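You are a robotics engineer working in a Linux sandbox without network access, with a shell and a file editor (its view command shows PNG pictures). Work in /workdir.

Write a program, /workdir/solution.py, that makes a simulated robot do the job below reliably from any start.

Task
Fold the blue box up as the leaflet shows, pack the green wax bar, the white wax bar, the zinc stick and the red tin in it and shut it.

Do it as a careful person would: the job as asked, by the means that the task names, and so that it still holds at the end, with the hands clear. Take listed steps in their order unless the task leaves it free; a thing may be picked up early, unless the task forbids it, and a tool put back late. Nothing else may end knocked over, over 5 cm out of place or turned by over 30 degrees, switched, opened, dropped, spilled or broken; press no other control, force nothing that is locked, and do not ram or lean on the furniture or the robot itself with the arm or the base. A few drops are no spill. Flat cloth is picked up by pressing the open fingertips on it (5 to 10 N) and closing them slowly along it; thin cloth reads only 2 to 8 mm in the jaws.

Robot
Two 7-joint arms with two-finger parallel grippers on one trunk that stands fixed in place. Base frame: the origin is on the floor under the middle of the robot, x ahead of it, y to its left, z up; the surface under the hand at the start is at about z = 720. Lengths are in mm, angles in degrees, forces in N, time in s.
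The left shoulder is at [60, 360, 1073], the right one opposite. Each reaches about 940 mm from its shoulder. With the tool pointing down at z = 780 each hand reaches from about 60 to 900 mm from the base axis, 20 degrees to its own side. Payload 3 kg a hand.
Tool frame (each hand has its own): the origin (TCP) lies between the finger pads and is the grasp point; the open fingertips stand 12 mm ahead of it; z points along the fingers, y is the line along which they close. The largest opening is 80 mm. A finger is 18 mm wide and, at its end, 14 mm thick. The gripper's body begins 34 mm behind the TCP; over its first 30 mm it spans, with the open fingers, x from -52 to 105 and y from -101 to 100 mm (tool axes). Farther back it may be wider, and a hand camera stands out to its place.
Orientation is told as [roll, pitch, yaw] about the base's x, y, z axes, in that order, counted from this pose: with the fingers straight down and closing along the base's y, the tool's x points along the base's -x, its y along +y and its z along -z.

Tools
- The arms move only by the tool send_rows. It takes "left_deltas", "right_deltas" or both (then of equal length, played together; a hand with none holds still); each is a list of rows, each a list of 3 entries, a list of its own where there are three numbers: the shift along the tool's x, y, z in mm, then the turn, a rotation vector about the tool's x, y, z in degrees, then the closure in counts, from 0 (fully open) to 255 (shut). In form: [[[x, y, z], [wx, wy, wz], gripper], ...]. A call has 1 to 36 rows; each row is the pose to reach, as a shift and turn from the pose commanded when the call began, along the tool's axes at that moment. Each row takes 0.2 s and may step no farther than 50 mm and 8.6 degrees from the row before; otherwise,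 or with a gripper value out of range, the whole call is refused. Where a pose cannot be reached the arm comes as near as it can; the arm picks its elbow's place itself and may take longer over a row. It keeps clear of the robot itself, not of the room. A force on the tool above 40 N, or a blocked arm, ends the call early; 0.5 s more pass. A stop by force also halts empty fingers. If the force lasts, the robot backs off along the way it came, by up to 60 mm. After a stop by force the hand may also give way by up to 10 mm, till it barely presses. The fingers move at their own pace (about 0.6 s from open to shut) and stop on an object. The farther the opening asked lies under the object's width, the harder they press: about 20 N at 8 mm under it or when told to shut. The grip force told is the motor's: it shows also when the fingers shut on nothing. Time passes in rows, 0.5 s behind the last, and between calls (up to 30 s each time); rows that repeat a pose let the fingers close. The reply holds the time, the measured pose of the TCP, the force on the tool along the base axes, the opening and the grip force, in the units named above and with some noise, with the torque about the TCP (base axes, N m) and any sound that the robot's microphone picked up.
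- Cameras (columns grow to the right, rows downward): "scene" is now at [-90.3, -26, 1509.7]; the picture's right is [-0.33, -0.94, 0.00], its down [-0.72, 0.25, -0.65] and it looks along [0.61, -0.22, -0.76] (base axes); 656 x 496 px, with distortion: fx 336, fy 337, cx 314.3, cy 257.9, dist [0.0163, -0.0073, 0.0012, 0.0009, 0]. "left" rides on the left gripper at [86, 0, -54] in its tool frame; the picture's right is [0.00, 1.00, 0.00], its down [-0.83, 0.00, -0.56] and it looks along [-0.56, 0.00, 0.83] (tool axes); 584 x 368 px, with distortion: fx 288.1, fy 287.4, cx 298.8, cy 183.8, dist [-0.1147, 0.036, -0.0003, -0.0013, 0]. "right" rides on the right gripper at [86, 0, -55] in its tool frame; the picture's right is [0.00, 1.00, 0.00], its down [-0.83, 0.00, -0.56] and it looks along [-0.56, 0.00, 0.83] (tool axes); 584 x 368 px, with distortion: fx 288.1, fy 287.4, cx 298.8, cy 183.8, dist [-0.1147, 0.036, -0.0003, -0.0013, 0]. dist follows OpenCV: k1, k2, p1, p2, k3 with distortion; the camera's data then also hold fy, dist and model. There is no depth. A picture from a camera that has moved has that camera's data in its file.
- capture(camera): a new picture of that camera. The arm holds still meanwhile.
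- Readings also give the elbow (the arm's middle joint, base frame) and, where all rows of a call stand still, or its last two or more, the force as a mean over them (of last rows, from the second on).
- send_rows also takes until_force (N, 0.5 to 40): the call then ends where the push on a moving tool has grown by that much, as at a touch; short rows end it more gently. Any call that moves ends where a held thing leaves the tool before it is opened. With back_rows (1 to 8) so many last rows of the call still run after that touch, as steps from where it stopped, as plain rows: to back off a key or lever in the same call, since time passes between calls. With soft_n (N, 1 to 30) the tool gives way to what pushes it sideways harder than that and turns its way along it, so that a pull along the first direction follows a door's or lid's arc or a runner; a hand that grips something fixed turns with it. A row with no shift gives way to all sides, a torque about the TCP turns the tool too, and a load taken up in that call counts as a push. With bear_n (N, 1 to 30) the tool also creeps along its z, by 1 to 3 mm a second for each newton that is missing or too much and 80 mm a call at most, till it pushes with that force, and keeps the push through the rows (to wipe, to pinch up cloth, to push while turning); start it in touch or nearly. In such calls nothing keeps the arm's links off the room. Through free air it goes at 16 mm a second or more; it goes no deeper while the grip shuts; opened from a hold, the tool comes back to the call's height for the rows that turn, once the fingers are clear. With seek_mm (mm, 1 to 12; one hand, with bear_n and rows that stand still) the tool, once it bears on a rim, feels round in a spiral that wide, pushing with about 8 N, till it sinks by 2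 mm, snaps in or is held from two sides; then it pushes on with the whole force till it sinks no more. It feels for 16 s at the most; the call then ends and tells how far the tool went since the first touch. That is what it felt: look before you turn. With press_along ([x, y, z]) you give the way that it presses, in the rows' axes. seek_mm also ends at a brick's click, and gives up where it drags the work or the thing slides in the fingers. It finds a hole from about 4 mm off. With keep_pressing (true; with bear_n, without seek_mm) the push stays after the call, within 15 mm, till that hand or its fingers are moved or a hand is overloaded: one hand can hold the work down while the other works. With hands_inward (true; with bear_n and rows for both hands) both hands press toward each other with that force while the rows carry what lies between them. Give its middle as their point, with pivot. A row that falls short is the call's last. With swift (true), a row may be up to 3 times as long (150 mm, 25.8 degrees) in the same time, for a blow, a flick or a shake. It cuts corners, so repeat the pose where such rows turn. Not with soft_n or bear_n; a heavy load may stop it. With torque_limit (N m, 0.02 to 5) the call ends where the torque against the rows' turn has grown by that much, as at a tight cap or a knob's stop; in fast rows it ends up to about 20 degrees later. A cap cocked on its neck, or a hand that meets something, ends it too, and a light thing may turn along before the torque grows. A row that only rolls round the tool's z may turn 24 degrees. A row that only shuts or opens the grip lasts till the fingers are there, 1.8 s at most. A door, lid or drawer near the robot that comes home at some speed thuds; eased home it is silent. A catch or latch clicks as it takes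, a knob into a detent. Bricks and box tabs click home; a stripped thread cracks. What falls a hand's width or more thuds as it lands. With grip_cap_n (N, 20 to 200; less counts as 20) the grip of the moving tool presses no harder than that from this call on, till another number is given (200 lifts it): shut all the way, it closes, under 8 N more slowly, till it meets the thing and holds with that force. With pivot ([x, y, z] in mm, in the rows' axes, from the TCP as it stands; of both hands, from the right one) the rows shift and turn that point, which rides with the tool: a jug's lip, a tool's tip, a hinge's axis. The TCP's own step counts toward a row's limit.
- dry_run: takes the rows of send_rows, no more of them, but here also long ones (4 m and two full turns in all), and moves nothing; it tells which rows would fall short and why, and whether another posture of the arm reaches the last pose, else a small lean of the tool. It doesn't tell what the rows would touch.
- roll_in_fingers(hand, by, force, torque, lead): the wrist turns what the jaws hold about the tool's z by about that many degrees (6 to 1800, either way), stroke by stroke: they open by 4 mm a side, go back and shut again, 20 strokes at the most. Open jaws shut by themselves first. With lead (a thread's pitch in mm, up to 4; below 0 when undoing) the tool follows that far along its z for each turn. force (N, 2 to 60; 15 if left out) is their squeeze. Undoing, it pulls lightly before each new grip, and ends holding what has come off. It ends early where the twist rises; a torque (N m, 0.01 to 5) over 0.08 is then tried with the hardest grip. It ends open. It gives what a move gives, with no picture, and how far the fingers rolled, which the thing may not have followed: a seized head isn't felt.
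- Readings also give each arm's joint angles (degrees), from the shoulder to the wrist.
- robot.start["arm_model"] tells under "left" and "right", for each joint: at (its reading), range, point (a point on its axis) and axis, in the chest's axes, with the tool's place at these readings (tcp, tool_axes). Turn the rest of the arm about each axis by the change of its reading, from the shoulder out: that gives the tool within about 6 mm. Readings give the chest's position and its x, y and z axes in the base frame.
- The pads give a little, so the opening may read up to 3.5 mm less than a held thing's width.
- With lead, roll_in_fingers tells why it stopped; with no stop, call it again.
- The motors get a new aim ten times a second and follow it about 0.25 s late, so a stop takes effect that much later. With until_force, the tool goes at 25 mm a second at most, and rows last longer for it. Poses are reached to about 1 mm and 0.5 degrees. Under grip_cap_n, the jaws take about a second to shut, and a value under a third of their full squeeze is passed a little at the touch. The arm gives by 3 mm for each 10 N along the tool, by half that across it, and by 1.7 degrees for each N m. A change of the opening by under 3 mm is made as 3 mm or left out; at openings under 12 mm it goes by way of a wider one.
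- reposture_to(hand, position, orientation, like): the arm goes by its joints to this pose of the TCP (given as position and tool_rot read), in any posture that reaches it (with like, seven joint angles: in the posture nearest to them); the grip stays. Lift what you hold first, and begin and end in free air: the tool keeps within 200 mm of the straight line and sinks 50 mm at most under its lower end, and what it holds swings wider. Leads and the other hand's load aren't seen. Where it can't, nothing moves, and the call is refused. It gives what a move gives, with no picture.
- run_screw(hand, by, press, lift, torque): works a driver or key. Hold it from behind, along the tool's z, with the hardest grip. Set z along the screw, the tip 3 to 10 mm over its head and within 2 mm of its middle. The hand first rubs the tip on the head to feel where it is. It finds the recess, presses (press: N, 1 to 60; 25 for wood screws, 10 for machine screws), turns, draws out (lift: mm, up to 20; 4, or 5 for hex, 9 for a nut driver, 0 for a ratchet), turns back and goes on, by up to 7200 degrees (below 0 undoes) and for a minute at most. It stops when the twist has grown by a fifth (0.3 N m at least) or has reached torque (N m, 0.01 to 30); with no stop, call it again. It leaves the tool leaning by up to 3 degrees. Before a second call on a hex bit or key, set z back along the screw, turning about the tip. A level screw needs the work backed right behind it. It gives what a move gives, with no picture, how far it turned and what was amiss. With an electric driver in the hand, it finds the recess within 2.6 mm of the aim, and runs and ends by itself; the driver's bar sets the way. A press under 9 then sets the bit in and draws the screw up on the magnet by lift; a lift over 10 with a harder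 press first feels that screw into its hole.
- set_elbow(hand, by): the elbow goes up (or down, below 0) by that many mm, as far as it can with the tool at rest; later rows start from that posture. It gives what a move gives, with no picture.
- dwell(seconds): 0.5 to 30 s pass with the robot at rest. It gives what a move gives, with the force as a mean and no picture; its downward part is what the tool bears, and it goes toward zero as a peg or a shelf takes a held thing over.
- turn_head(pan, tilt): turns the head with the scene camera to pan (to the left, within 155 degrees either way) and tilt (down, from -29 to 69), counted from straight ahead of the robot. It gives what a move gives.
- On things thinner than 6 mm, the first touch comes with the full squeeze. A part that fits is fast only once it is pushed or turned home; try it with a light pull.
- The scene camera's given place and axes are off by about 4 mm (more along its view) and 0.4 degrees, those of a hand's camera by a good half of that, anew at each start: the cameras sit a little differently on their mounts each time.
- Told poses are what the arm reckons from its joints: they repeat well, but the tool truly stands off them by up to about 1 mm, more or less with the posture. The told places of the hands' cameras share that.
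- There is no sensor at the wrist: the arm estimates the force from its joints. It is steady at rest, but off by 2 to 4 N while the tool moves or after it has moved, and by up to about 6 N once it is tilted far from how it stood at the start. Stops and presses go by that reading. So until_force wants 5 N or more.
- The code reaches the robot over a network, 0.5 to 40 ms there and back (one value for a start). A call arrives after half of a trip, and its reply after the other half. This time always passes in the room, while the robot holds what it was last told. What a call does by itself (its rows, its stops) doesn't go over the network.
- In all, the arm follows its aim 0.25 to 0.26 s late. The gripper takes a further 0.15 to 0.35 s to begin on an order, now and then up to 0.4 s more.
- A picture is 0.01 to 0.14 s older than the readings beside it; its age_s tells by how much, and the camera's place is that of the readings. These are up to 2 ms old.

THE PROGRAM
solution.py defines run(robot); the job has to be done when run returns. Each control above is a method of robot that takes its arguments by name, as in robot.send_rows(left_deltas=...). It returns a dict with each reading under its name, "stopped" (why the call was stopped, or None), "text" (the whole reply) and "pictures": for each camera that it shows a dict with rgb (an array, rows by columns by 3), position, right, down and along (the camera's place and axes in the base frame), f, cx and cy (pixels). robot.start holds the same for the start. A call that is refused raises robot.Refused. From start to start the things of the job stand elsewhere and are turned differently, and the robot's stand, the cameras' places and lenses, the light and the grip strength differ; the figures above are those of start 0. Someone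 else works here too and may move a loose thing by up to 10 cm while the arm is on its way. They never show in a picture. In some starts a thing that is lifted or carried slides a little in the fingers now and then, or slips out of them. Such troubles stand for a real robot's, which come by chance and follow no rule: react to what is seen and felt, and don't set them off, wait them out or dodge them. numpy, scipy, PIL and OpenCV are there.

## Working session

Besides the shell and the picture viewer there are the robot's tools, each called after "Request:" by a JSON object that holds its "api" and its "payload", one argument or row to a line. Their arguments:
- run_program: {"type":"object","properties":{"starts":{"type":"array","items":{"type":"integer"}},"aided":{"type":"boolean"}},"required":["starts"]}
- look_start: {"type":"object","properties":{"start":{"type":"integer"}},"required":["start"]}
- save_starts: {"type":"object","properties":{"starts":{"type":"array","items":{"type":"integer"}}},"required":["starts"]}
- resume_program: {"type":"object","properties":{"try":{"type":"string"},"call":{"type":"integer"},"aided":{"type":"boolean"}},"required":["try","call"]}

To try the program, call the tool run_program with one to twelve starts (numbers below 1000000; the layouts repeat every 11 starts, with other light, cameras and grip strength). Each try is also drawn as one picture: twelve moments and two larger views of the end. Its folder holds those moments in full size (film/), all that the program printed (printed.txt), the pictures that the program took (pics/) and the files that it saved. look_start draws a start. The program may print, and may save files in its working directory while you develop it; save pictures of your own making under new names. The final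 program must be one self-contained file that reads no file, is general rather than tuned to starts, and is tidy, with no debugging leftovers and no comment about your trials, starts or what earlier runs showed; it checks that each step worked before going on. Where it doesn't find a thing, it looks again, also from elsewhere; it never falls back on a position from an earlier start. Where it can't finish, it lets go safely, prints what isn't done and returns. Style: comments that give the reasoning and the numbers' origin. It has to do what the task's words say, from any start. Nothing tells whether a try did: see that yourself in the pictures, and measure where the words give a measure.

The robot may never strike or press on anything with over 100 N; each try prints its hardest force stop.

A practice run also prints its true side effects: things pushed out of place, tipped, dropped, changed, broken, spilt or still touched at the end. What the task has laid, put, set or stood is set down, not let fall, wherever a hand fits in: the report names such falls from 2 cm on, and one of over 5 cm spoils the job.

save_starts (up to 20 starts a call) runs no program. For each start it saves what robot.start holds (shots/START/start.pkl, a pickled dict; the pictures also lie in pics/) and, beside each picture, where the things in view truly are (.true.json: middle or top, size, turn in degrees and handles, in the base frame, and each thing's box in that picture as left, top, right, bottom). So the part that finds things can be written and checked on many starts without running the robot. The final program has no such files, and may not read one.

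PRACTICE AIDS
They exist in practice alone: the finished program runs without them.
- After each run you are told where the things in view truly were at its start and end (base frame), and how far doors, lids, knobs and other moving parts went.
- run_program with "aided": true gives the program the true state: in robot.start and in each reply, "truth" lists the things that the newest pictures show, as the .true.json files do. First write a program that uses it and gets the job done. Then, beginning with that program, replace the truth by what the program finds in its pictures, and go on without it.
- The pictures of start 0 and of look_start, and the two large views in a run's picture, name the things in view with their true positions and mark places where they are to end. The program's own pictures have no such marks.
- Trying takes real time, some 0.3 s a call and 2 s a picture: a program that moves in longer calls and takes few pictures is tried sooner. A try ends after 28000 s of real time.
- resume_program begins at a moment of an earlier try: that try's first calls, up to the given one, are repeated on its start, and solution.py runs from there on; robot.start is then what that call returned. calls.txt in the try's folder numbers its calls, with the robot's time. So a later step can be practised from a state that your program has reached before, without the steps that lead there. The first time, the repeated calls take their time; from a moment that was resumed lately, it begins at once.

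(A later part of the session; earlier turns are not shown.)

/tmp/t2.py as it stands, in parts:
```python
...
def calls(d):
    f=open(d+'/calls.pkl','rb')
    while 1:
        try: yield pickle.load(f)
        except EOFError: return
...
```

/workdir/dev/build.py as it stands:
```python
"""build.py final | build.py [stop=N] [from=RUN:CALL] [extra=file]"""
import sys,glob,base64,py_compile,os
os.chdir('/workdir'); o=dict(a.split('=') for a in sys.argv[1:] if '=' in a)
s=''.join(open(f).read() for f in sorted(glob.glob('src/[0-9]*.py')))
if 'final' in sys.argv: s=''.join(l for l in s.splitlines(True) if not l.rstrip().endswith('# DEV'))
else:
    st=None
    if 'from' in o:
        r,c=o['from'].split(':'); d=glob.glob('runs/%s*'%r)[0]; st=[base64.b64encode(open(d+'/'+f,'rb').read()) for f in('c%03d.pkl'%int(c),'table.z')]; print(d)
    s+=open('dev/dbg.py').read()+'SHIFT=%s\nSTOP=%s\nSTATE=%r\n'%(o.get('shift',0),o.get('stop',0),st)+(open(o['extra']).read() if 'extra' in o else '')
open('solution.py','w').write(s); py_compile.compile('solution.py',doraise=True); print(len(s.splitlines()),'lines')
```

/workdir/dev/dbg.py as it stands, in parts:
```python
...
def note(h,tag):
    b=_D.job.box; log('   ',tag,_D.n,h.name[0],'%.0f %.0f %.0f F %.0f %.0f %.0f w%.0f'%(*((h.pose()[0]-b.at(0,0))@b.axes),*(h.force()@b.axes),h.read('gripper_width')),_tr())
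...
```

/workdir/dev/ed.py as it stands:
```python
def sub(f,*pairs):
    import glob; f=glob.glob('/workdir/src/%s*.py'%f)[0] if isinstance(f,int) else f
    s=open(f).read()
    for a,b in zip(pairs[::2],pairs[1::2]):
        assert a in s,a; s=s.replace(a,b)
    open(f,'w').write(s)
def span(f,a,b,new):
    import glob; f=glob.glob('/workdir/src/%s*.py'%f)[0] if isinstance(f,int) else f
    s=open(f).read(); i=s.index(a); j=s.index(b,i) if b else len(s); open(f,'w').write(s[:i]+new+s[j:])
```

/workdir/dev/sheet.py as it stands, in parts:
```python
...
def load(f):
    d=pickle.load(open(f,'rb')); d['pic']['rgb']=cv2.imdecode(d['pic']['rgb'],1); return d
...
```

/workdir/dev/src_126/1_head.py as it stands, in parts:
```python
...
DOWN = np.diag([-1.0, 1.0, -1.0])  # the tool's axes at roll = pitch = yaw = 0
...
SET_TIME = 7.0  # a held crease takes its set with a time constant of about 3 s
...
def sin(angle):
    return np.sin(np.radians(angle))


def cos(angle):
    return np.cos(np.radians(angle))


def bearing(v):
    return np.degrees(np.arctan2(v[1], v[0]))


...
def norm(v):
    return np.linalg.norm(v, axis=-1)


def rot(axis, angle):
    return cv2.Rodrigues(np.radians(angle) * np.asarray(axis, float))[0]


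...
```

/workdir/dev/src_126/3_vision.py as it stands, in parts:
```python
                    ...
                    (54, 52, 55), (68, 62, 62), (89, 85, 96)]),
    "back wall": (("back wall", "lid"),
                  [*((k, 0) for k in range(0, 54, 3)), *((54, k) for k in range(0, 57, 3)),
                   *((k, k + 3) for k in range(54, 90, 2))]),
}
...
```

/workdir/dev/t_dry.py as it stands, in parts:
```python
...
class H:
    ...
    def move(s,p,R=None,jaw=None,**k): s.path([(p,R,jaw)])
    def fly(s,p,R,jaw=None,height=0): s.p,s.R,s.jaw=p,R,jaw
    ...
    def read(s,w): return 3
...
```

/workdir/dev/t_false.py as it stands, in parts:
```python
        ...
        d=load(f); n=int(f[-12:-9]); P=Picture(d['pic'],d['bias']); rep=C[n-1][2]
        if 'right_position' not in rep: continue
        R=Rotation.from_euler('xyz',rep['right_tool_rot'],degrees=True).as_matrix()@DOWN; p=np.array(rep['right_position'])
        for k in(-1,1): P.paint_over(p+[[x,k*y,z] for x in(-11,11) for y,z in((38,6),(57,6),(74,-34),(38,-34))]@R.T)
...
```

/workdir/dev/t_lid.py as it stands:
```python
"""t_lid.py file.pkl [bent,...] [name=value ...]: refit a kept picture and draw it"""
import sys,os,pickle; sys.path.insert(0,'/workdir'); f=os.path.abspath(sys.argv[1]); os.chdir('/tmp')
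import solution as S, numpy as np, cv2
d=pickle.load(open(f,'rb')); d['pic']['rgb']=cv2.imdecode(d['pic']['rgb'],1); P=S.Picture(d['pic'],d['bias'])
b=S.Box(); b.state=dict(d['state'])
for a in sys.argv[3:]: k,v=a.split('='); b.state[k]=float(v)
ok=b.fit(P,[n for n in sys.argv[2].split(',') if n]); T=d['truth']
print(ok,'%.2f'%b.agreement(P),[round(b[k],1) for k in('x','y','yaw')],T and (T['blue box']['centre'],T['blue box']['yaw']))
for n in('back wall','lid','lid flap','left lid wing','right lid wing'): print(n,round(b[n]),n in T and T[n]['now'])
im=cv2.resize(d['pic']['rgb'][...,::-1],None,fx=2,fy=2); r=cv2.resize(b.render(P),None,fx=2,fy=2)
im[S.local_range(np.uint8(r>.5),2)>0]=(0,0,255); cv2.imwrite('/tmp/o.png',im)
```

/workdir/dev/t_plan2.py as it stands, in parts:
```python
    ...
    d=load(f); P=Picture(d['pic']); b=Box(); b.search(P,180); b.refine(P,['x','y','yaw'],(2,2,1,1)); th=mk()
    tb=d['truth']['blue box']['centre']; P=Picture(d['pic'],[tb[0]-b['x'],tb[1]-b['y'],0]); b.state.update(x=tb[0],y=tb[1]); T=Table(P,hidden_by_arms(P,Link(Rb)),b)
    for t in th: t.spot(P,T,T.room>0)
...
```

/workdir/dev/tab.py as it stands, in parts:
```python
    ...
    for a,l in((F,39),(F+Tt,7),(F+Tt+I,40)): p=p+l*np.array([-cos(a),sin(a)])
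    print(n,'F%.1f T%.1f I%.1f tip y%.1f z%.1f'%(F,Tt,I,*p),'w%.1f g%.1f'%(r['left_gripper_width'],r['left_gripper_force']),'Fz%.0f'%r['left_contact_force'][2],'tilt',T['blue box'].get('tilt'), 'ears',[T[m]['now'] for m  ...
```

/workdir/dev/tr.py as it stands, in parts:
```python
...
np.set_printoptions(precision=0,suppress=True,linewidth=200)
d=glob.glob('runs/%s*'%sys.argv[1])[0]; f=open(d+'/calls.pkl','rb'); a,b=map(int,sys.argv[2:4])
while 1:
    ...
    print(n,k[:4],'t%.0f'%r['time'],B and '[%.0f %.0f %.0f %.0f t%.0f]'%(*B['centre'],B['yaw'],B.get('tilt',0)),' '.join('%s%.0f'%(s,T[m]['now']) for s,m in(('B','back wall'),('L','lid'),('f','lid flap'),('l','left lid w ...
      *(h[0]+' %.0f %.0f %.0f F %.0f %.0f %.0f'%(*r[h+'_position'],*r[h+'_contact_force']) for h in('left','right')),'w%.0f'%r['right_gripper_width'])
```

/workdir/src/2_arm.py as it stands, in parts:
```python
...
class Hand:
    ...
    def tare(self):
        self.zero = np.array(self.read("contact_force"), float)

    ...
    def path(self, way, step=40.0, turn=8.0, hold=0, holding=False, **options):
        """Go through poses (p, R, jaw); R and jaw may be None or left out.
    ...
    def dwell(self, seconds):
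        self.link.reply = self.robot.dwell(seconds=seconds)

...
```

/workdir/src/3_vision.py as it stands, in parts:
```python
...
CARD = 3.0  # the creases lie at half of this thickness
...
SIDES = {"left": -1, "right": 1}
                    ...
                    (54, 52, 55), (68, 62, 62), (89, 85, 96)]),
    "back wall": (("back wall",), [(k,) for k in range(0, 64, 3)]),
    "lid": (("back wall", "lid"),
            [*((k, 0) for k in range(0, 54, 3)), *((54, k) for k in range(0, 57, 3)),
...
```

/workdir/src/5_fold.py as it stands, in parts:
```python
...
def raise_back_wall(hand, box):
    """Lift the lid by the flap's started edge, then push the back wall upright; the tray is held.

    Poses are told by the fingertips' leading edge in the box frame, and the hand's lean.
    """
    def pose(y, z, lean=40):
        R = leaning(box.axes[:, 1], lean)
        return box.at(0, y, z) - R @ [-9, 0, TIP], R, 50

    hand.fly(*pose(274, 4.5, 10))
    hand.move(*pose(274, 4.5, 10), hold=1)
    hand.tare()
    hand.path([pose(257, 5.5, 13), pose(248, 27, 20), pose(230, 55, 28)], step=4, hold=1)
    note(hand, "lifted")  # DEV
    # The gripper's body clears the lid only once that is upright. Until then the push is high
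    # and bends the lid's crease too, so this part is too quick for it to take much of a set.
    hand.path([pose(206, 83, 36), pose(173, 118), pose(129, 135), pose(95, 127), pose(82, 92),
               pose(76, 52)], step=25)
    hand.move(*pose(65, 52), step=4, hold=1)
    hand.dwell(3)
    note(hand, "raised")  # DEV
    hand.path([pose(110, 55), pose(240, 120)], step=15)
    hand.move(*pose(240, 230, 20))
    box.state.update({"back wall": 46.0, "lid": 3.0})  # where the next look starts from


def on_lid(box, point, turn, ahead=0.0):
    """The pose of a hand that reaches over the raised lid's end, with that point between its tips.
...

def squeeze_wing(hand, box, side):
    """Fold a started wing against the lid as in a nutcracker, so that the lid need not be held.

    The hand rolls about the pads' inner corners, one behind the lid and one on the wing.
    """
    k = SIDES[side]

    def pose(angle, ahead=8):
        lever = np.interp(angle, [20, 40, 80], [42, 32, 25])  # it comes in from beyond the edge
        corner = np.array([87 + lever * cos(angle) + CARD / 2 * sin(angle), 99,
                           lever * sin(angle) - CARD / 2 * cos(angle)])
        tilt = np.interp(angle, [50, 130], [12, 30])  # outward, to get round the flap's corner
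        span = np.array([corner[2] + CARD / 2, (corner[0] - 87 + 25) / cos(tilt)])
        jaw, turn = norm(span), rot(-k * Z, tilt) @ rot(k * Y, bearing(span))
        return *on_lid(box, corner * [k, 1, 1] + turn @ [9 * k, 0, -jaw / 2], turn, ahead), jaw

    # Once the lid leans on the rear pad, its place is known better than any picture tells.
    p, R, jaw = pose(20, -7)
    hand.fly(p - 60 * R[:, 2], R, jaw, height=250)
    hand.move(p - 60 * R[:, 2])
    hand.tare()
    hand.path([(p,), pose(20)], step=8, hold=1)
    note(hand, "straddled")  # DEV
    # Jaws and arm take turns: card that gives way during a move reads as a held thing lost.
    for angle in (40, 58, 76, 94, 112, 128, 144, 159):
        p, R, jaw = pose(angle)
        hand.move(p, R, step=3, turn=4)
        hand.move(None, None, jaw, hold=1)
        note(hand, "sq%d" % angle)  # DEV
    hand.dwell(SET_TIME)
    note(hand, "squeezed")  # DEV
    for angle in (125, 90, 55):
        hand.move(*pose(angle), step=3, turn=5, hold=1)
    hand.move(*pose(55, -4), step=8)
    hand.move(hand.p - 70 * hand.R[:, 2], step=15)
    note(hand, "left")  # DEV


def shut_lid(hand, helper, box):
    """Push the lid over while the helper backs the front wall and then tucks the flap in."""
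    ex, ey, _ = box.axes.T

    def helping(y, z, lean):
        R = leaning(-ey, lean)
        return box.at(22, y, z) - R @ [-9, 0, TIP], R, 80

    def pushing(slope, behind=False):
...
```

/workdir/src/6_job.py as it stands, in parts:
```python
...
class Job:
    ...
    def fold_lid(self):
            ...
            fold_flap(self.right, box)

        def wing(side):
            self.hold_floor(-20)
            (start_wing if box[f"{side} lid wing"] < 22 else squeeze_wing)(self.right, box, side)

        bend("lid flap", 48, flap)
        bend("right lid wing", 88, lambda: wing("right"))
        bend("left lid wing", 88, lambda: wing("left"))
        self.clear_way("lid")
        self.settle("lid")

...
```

```bash
cd /workdir; d=$(ls -d runs/139*); cut -c1-110 $d/log.txt | grep -v -E "^(green|white|zinc|red t|grip|carry)" | sed -n '9,140p'; cat /tmp/plan2.txt
```

```text
    raised 397 r -0 82 57 F -1 7 -0 w50  B91 L13
look 405 a0.86 ERR[ 2.3 -1.5 -0.5] B51 fl29 |  B45 L9 fl29
##### fold the flap and the wings call 405 t790
look 407 a0.86 | 
== the lid flap folded in t791
    wall top 413 l -1 -71 56 F 2 -2 23 w80 
    pinched 418 r 0 171 158 F 2 0 -1 w3 
    turned 420 r 0 182 120 F 3 -2 -1 w3  fl101
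    left 423 r -0 139 201 F 2 2 -2 w30  fl58
look 430 a0.91 fl57 |  B43
look 432 a0.96 Wr-9 | 
== the right lid wing folded in t838
    pinched 444 r 114 162 113 F -0 1 -1 w2 [542 -208 -165] B46
    turned 446 r 96 143 129 F 1 -1 -4 w2  Wr71
    left 449 r 123 165 170 F 1 0 -4 w30  Wr40
look 456 a0.93 B48 Wr52 |  L5
== the right lid wing folded in t890
    straddled 467 r 99 155 132 F 0 1 -1 w68  B51
    sq40 469 r 93 150 133 F 2 0 2 w56 
    sq58 471 r 92 148 134 F 3 -1 -1 w51 
    sq76 473 r 89 146 134 F 7 -0 1 w47  B49 Wr50
    sq94 475 r 87 144 133 F 5 -2 3 w44  B46 Wr65
   ! 476 row 3 (right): the held thing left the tool
    sq112 479 r 84 143 130 F 7 -2 1 w34 [554 -196 -164] Wr42
    sq128 481 r 83 143 129 F 8 -1 1 w33  Wr51
   ! 482 row 3 (right): the held thing left the tool
    sq144 485 r 81 144 127 F 10 2 2 w21 [556 -193 -162] B44 Wr45
    sq159 487 r 78 145 126 F 12 1 3 w14 [557 -192 -160] B42
    squeezed 488 r 78 145 126 F 10 1 3 w14 
    left 493 r 106 219 164 F -0 -1 -0 w50  B45 Wr43
look 500 a0.93 B51 |  L9
look 502 a0.89 | 
== the right lid wing folded in t970
    straddled 513 r 99 147 138 F 0 0 0 w68  B55
    sq40 515 r 94 143 137 F 1 0 2 w56 
    sq58 517 r 91 140 138 F 2 -0 0 w51 
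    sq76 519 r 88 139 138 F 4 -3 3 w48  B52 Wr57
    sq94 521 r 86 136 138 F 5 -1 -1 w45  B49 Wr71
    sq112 523 r 83 137 137 F 4 2 3 w32  L15 Wr99
   ! 524 row 3 (right): the held thing left the tool
    sq128 527 r 81 136 134 F 1 1 -1 w26 [576 -179 -161] B54 Wr64
    sq144 529 r 79 136 132 F -0 0 1 w19  L10 Wr70
    sq159 531 r 77 137 130 F 2 -0 -0 w13  B56 Wr75
    squeezed 532 r 77 137 130 F 2 -1 -0 w13 
    left 537 r 107 212 172 F -3 -1 -2 w51  B45 Wr53
look 544 a0.93 ERR[ 2.8 -1.3 -1. ] Wr64 | 
Traceback (most recent call last):
  File "solution.py", line 1936, in run
    steps[0][1]()
    ~~~~~~~~~~~^^
  File "solution.py", line 1829, in fold_lid
    bend("right lid wing", 88, lambda: wing("right"))
    ~~~~^^^^^^^^^^^^^^^^^^^^^^^^^^^^^^^^^^^^^^^^^^^^^
  File "solution.py", line 1818, in bend
    self.until(f"the {name} folded in", done, settle_and_act, tries=3)
    ~~~~~~~~~~^^^^^^^^^^^^^^^^^^^^^^^^^^^^^^^^^^^^^^^^^^^^^^^^^^^^^^^^
  File "solution.py", line 1249, in until
    raise GiveUp(f"could not get {aim}")
<run_path>.GiveUp: could not get the right lid wing folded in

0 None
     [ 545. -210.  191.]@ls
     [ 545. -210.  191.]@ls
1 None
     [ 515. -240.  182.]@ls [ 510. -130.  179.]@rs [ 515. -240.  191.]@lfe lfe18 [ 515. -240.  185.]@fw rbe6 [ 520. -240.  188.]@rlw rlw1 llw1 lf1 bw1
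     [ 515. -240.  182.]@ls [ 510. -130.  179.]@rs [ 515. -240.  191.]@lfe lfe18 [ 515. -240.  185.]@fw rbe6 [ 525. -230.  194.]@rlw rlw6 llw6 l6
2 None
     [ 540. -200.  194.]@ls
     [ 540. -200.  194.]@ls
3 None
     [ 540. -220.  194.]@ls rs2 [ 530. -230.  194.]@lfe
     [ 540. -220.  194.]@ls rs2 [ 530. -230.  194.]@lfe
4 None
     [ 475. -210.  176.]@ls [ 535. -170.  185.]@rs [ 500. -130.  176.]@llw [ 535. -170.  185.]@bw
     [ 475. -210.  176.]@ls [ 535. -180.  194.]@rs [ 525. -210.  194.]@lbe rlw1 [ 500. -130.  176.]@llw [ 535. -190.  194.]@l
5 None
     [ 550. -220.  191.]@ls ls17 rs17 rfe17 lfe22 fw17 lbe17 rbe17 rlw17 llw17 lf17 bw17
     [ 550. -220.  191.]@ls ls17 rs17 rfe17 lfe22 fw17 lbe17 rbe17 bw17 lf17 rlw17 llw17 l17
6 None
     [ 565. -190.  188.]@ls
     [ 565. -190.  188.]@ls
7 None
     [ 550. -200.  194.]@ls
     [ 550. -200.  194.]@ls
8 None
     [ 540. -200.  194.]@ls
     [ 540. -200.  194.]@ls
9 None
     [ 465. -260.  179.]@ls [ 505. -130.  176.]@rs [ 500. -250.  194.]@lfe rbe3
     [ 465. -260.  179.]@ls [ 505. -130.  176.]@rs [ 500. -250.  194.]@lfe rbe3 rlw10
10 None
     [ 555. -200.  191.]@ls
     [ 555. -200.  191.]@ls
```

```bash
cd /workdir; cat > dev/sq.py <<'E'
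"""sq.py RUN from to : finger tip centres in the true lid frame"""
import sys,glob,pickle,numpy as np
sys.path.insert(0,'dev'); from final_126 import *
d=glob.glob('runs/%s*'%sys.argv[1])[0]; f=open(d+'/calls.pkl','rb'); a,b=map(int,sys.argv[2:4]); A={}
while 1:
    try: n,k,kw,r=pickle.load(f)
    except EOFError: break
    T={t['name'].replace('blue box ',''):t for t in r.get('truth') or []}; A.update(T)
    if not a<=n<=b or 'time' not in r: continue
    B=A['blue box']; ax=rot(Z,B['yaw']); w=A['back wall']['now']; l=A['lid']['now']
    o=np.array([*B['centre'][:2],721.5])+69*ax[:,1]+39*(ax@rot(X,w))[:,1]; L=ax@rot(X,w+l)
    R=L.T@Rotation.from_euler('xyz',r['right_tool_rot'],degrees=True).as_matrix()@DOWN; p=L.T@(np.array(r['right_position'])-o); j=r['right_gripper_width']
    s=np.sign(p[0]); W=A['right lid wing' if s>0 else 'left lid wing']['now']; M=np.array([s,1,1])
    cA=(p+R@[-9*s,-j/2,12])*M; cB=(p+R@[-9*s,j/2,12])*M; e=np.array([cos(W),0,sin(W)]); nn=np.array([sin(W),0,-cos(W)]); q=cB-[87,0,0]
    print(n,'B%.1f L%.1f%s W%.0f'%(w,l,'' if 'lid' in T else '?',W),'A %.0f %.0f %.1f'%tuple(cA),'| B r%.1f off%.1f s%.0f'%(q@e,q@nn-1.5,cB[1]),'psi%.0f w%.1f g%.1f'%(bearing([R[2,1],s*R[0,1]]),j,r['right_gripper_force']),'tilt',B.get('tilt',0),'hold %.0f'%r['left_contact_force'][2])
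E
python3 dev/sq.py 139 467 481; python3 dev/sq.py 139 513 523; python3 dev/sq.py 137 469 473;  python3 dev/sq.py 137 544 548; python3 dev/sq.py 137 595 603
```

```text
467 B51.4 L5.3? W40 A 65 113 5.2 | B r45.4 off10.8 s98 psi77 w67.9 g0.0 tilt 0 hold 28
468 B50.8 L5.3? W40 A 59 112 5.3 | B r45.3 off-3.8 s97 psi67 w67.9 g0.1 tilt 0 hold 29
469 B51.4 L5.3? W40 A 65 110 5.8 | B r39.0 off-4.0 s98 psi67 w56.0 g0.4 tilt 0 hold 28
470 B50.6 L5.3? W40 A 63 110 5.5 | B r38.8 off-12.9 s97 psi59 w56.0 g0.3 tilt 0 hold 28
471 B51.0 L5.3? W40 A 66 110 6.2 | B r36.8 off-12.8 s98 psi59 w51.3 g3.9 tilt 0 hold 28
472 B49.8 L5.3? W52 A 64 111 7.9 | B r39.1 off-13.5 s96 psi51 w50.8 g4.7 tilt 0 hold 27
473 B48.6 L5.3? W50 A 67 109 12.2 | B r40.1 off-16.1 s96 psi51 w46.7 g16.8 tilt 0 hold 27
474 B46.2 L5.3? W63 A 69 108 17.8 | B r47.9 off-14.6 s92 psi43 w44.7 g8.7 tilt 0 hold 26
475 B46.4 L5.3? W65 A 69 108 18.0 | B r47.8 off-13.8 s93 psi42 w43.8 g26.2 tilt 0 hold 26
476 B48.1 L5.3? W45 A 82 113 5.9 | B r35.3 off-16.5 s100 psi33 w37.7 g0.1 tilt 0 hold 2
477 B48.3 L5.3? W45 A 82 113 5.9 | B r35.5 off-16.3 s100 psi33 w37.7 g0.0 tilt 0 hold 30
478 B48.2 L5.3? W45 A 81 113 5.5 | B r33.9 off-17.3 s100 psi33 w37.7 g0.0 tilt 0 hold 30
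479 B47.9 L5.3? W42 A 83 110 7.7 | B r32.9 off-18.2 s99 psi33 w33.9 g11.4 tilt 0 hold 30
480 B44.2 L5.3? W51 A 83 110 13.8 | B r38.5 off-21.0 s97 psi26 w33.9 g11.2 tilt 0 hold 30
481 B44.5 L5.3? W51 A 83 110 13.7 | B r38.0 off-20.8 s97 psi25 w33.3 g26.4 tilt 0 hold 29
513 B54.9 L8.8? W43 A 64 113 -1.2 | B r40.3 off17.2 s100 psi77 w67.9 g0.1 tilt 0 hold 29
514 B53.9 L8.8? W43 A 59 112 -0.9 | B r41.1 off3.0 s99 psi67 w67.9 g0.1 tilt 0 hold 29
515 B54.5 L8.8? W43 A 64 110 -0.4 | B r34.8 off2.5 s99 psi67 w56.0 g0.0 tilt 0 hold 29
516 B53.8 L8.8? W43 A 61 110 -0.5 | B r34.8 off-7.5 s99 psi59 w56.0 g0.2 tilt 0 hold 28
517 B54.4 L8.8? W43 A 64 109 -0.1 | B r32.1 off-7.2 s100 psi58 w50.8 g2.2 tilt 0 hold 29
518 B52.7 L8.8? W57 A 62 111 2.0 | B r34.6 off-8.5 s99 psi51 w50.5 g4.0 tilt 0 hold 29
519 B51.5 L8.8? W57 A 63 111 5.5 | B r36.2 off-10.4 s98 psi51 w48.4 g22.4 tilt 0 hold 29
520 B48.4 L8.8? W69 A 66 109 14.1 | B r45.6 off-10.5 s95 psi42 w45.5 g11.1 tilt 0 hold 28
521 B49.0 L8.8? W71 A 66 109 13.2 | B r45.1 off-9.1 s95 psi42 w44.9 g25.8 tilt 0 hold 28
522 B47.5 L17.0 W84 A 66 110 -0.7 | B r33.4 off-4.0 s101 psi32 w41.5 g17.1 tilt 0 hold 28
523 B50.6 L15.0 W99 A 68 109 -1.3 | B r25.4 off0.6 s102 psi33 w32.5 g2.7 tilt 0 hold 28
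469 B51.3 L0.7? W41 A 67 111 1.7 | B r41.6 off9.1 s98 psi74 w62.1 g0.2 tilt 0 hold 30
470 B51.1 L0.7? W41 A 67 110 1.8 | B r35.2 off0.9 s99 psi68 w53.1 g0.1 tilt 0 hold 29
471 B51.2 L2.4 W43 A 63 108 -0.7 | B r33.5 off-7.1 s99 psi58 w53.4 g1.2 tilt 0 hold 29
472 B50.9 L2.7 W56 A 60 111 -0.8 | B r34.3 off-8.3 s100 psi51 w53.6 g1.7 tilt 0 hold 29
473 B50.6 L2.9 W66 A 57 114 -1.3 | B r35.1 off-10.2 s100 psi45 w53.6 g1.6 tilt 0 hold 29
544 B52.6 L2.9 W48 A 60 109 -2.6 | B r30.4 off-4.7 s100 psi59 w53.1 g0.3 tilt 0 hold 28
545 B52.5 L3.0 W61 A 58 112 -2.2 | B r32.1 off-5.5 s101 psi52 w53.1 g1.3 tilt 0 hold 28
546 B52.4 L2.9 W74 A 55 115 -2.0 | B r33.9 off-6.6 s101 psi46 w53.1 g0.9 tilt 0 hold 28
547 B51.7 L4.0 W92 A 57 115 -1.3 | B r35.3 off-3.3 s102 psi37 w47.6 g0.7 tilt 0 hold 28
548 B51.6 L4.1 W106 A 57 114 -1.5 | B r35.2 off-2.5 s102 psi29 w42.0 g5.3 tilt 0 hold 28
595 B50.2 L2.5 W88 A 55 116 -1.8 | B r34.5 off1.3 s102 psi45 w53.1 g0.2 tilt 0 hold 29
596 B50.1 L2.8 W92 A 54 116 -1.5 | B r35.7 off-4.6 s102 psi38 w49.0 g0.2 tilt 0 hold 29
597 B50.1 L3.1 W107 A 54 114 -1.6 | B r35.5 off-3.3 s103 psi30 w42.3 g0.8 tilt 0 hold 29
598 B49.8 L3.2 W119 A 55 112 -1.6 | B r35.4 off-2.4 s103 psi24 w36.5 g0.9 tilt 0 hold 29
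599 B49.6 L3.7 W133 A 55 110 -2.0 | B r35.0 off-1.9 s104 psi17 w29.0 g3.0 tilt 0 hold 29
600 B50.0 L3.3 W145 A 54 106 -1.5 | B r35.0 off-1.7 s104 psi10 w22.0 g1.5 tilt 0 hold 4
601 B49.5 L3.3 W145 A 54 106 -1.8 | B r35.5 off-2.5 s104 psi9 w22.0 g1.3 tilt 0 hold 3
602 B49.6 L2.8 W162 A 55 103 -1.6 | B r34.4 off-1.1 s103 psi-1 w12.8 g2.4 tilt 0 hold 3
603 B49.6 L2.8 W162 A 55 103 -1.6 | B r34.4 off-1.1 s103 psi-1 w12.8 g2.4 tilt 0 hold 3
```

```bash
cd /workdir; cat > /tmp/e6.py <<'E'
exec(open('dev/ed.py').read())
span(5,'def squeeze_wing(hand, box, side):','def shut_lid(hand, helper, box):','''def squeeze_wing(hand, box, side):
    """Fold a started wing against the lid: one pad backs the lid, the other follows the edge."""
    k, inset = SIDES[side], 5  # the edge is to lie that far within the pad's inner corner

    def pose(angle, jaw, slack=0, gap=0, ahead=8):
        edge = np.array([k * (87 + 31 * cos(angle) + CARD / 2 * sin(angle) + gap), 99,
                         31 * sin(angle) - CARD / 2 * cos(angle)])
        roll = np.degrees(np.arccos((edge[2] + CARD / 2 + slack) / norm([jaw, inset])))
        tilt = np.interp(jaw, [30, 60], [38, 12])  # outward, to get round the flap's corner
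        turn = rot(-k * Z, tilt) @ rot(k * Y, roll - bearing([jaw, inset]))
        return *on_lid(box, edge + turn @ [k * (9 - inset), 0, -jaw / 2], turn, ahead), jaw

    # Once the lid leans on the rear pad, its place is known better than any picture tells.
    p, R, jaw = pose(20, 80, gap=10, ahead=-7)
    hand.fly(p - 60 * R[:, 2], R, jaw, height=250)
    hand.move(p - 60 * R[:, 2])
    hand.tare()
    hand.path([(p,), pose(20, 80, gap=10)], step=8, hold=1)
    note(hand, "straddled")  # DEV
    # Until the wing is upright it would jam between the pads, so the rear one stands off.
    push = [pose(angle, 80, slack) for angle, slack in ((30, 0), (50, 0), (68, 4), (90, 5),
                                                        (108, 5), (124, 7))]
    for way in push:  # DEV
        hand.move(*way, step=2.5, turn=2)  # DEV
    hand.path(push[-1:], step=2.5, turn=2, hold=12)
    note(hand, "pushed")  # DEV
    hand.path([push[3], pose(40, 80), pose(40, 60)[:2]], step=6)
    for angle, jaw in ((45, 60), (62, 60), (80, 60), (96, 55), (110, 48), (123, 40), (136, 31),
                       (148, 22), (159, 14)):
        hand.move(*pose(angle, jaw), step=5, turn=4, hold=2)
        note(hand, "sq%d" % angle)  # DEV
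    hand.dwell(SET_TIME)
    note(hand, "squeezed")  # DEV
    for angle, jaw in ((136, 31), (105, 50), (55, 62)):
        hand.move(*pose(angle, jaw), step=4, turn=6, hold=1)
    hand.move(*pose(55, 62, ahead=-4), step=8)
    hand.move(hand.p - 70 * hand.R[:, 2], step=15)
    note(hand, "left")  # DEV


''')
sub(3,'''    "back wall": (("back wall",), [(k,) for k in range(0, 64, 3)]),
''','''    "back wall": (("back wall", "lid"),
                  [(k, share * k) for k in range(0, 61, 3) for share in (0, 0.1, 0.2)]),
''')
E
python3 /tmp/e6.py; python3 dev/build.py from=118_start250:361 shift=1; python3 dev/t_dry.py v | tail -14;  python3 dev/t_lid.py runs/139*/d405_hand.pkl "back wall,lid flap"; python3 dev/t_lid.py runs/138*/d405_hand.pkl "back wall,lid flap"
```

```text
runs/118_start250
2020 lines
   [-102.  224.  135.] [-21.  73.  65.] [-96. -28.   1.] 80
   [-89. 152. 121.] [-21.  53.  82.] [-96. -27.  -6.] 80
   [-73. 146. 125.] [-21.  53.  82.] [-91. -41.   3.] 80
   [-57. 144. 125.] [-21.  53.  82.] [-83. -53.  14.] 80
   [-39. 147. 124.] [-21.  53.  82.] [-85. -51.  12.] 80
   [-57. 144. 125.] [-21.  53.  82.] [-83. -53.  14.] 80
   [-87. 146. 122.] [-21.  53.  82.] [-89. -45.   7.] 80
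   [-80. 142. 124.] [-21.  53.  82.] [-82. -55.  15.] 60
   [-68. 140. 126.] [-28.  52.  80.] [-72. -67.  18.] 55
   [-63. 141. 125.] [-49.  47.  73.] [-54. -82.  17.] 40
   [-62. 141. 119.] [-62.  43.  66.] [-25. -90.  35.] 22
   [-62. 141. 122.] [-60.  43.  67.] [-41. -89.  21.] 31
   [-81. 144. 124.] [-21.  53.  82.] [-85. -51.  11.] 62
   [-96. 216. 154.] [-21.  69.  69.] [-85. -47.  22.] 62
True 0.83 [np.float64(542.4), np.float64(-208.0), np.float64(-165.5)] ([540.0, -206.0, 721.0], -165.0)
back wall 48 44.8
lid 10 8.8
lid flap 15 28.9
left lid wing 0 0.1
right lid wing 0 0.1
True 0.82 [np.float64(542.9), np.float64(-208.1), np.float64(-165.5)] ([541.0, -207.0, 721.0], -165.0)
back wall 48 44.7
lid 5 4.2
lid flap 18 29.3
left lid wing 0 0.1
right lid wing 0 0.1
```

```bash
cd /workdir && ls && wc -l src/*.py solution.py && ls runs | tail -20
```

```text
__pycache__
dev
pics
runs
shots
solution.py
src
start0
    82 src/1_head.py
   160 src/2_arm.py
   366 src/3_vision.py
   195 src/4_plan.py
   418 src/5_fold.py
   727 src/6_job.py
  2020 solution.py
  3968 total
125_start272
125_start273
125_start274
134_start2004
134_start2014
134_start2023
134_start2066
134_start2075
134_start2095
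134_start2105
134_start2114
134_start2129
134_start2142
134_start2150
134_start273
135_start250
136_start250
137_start250
138_start250
139_start250
```

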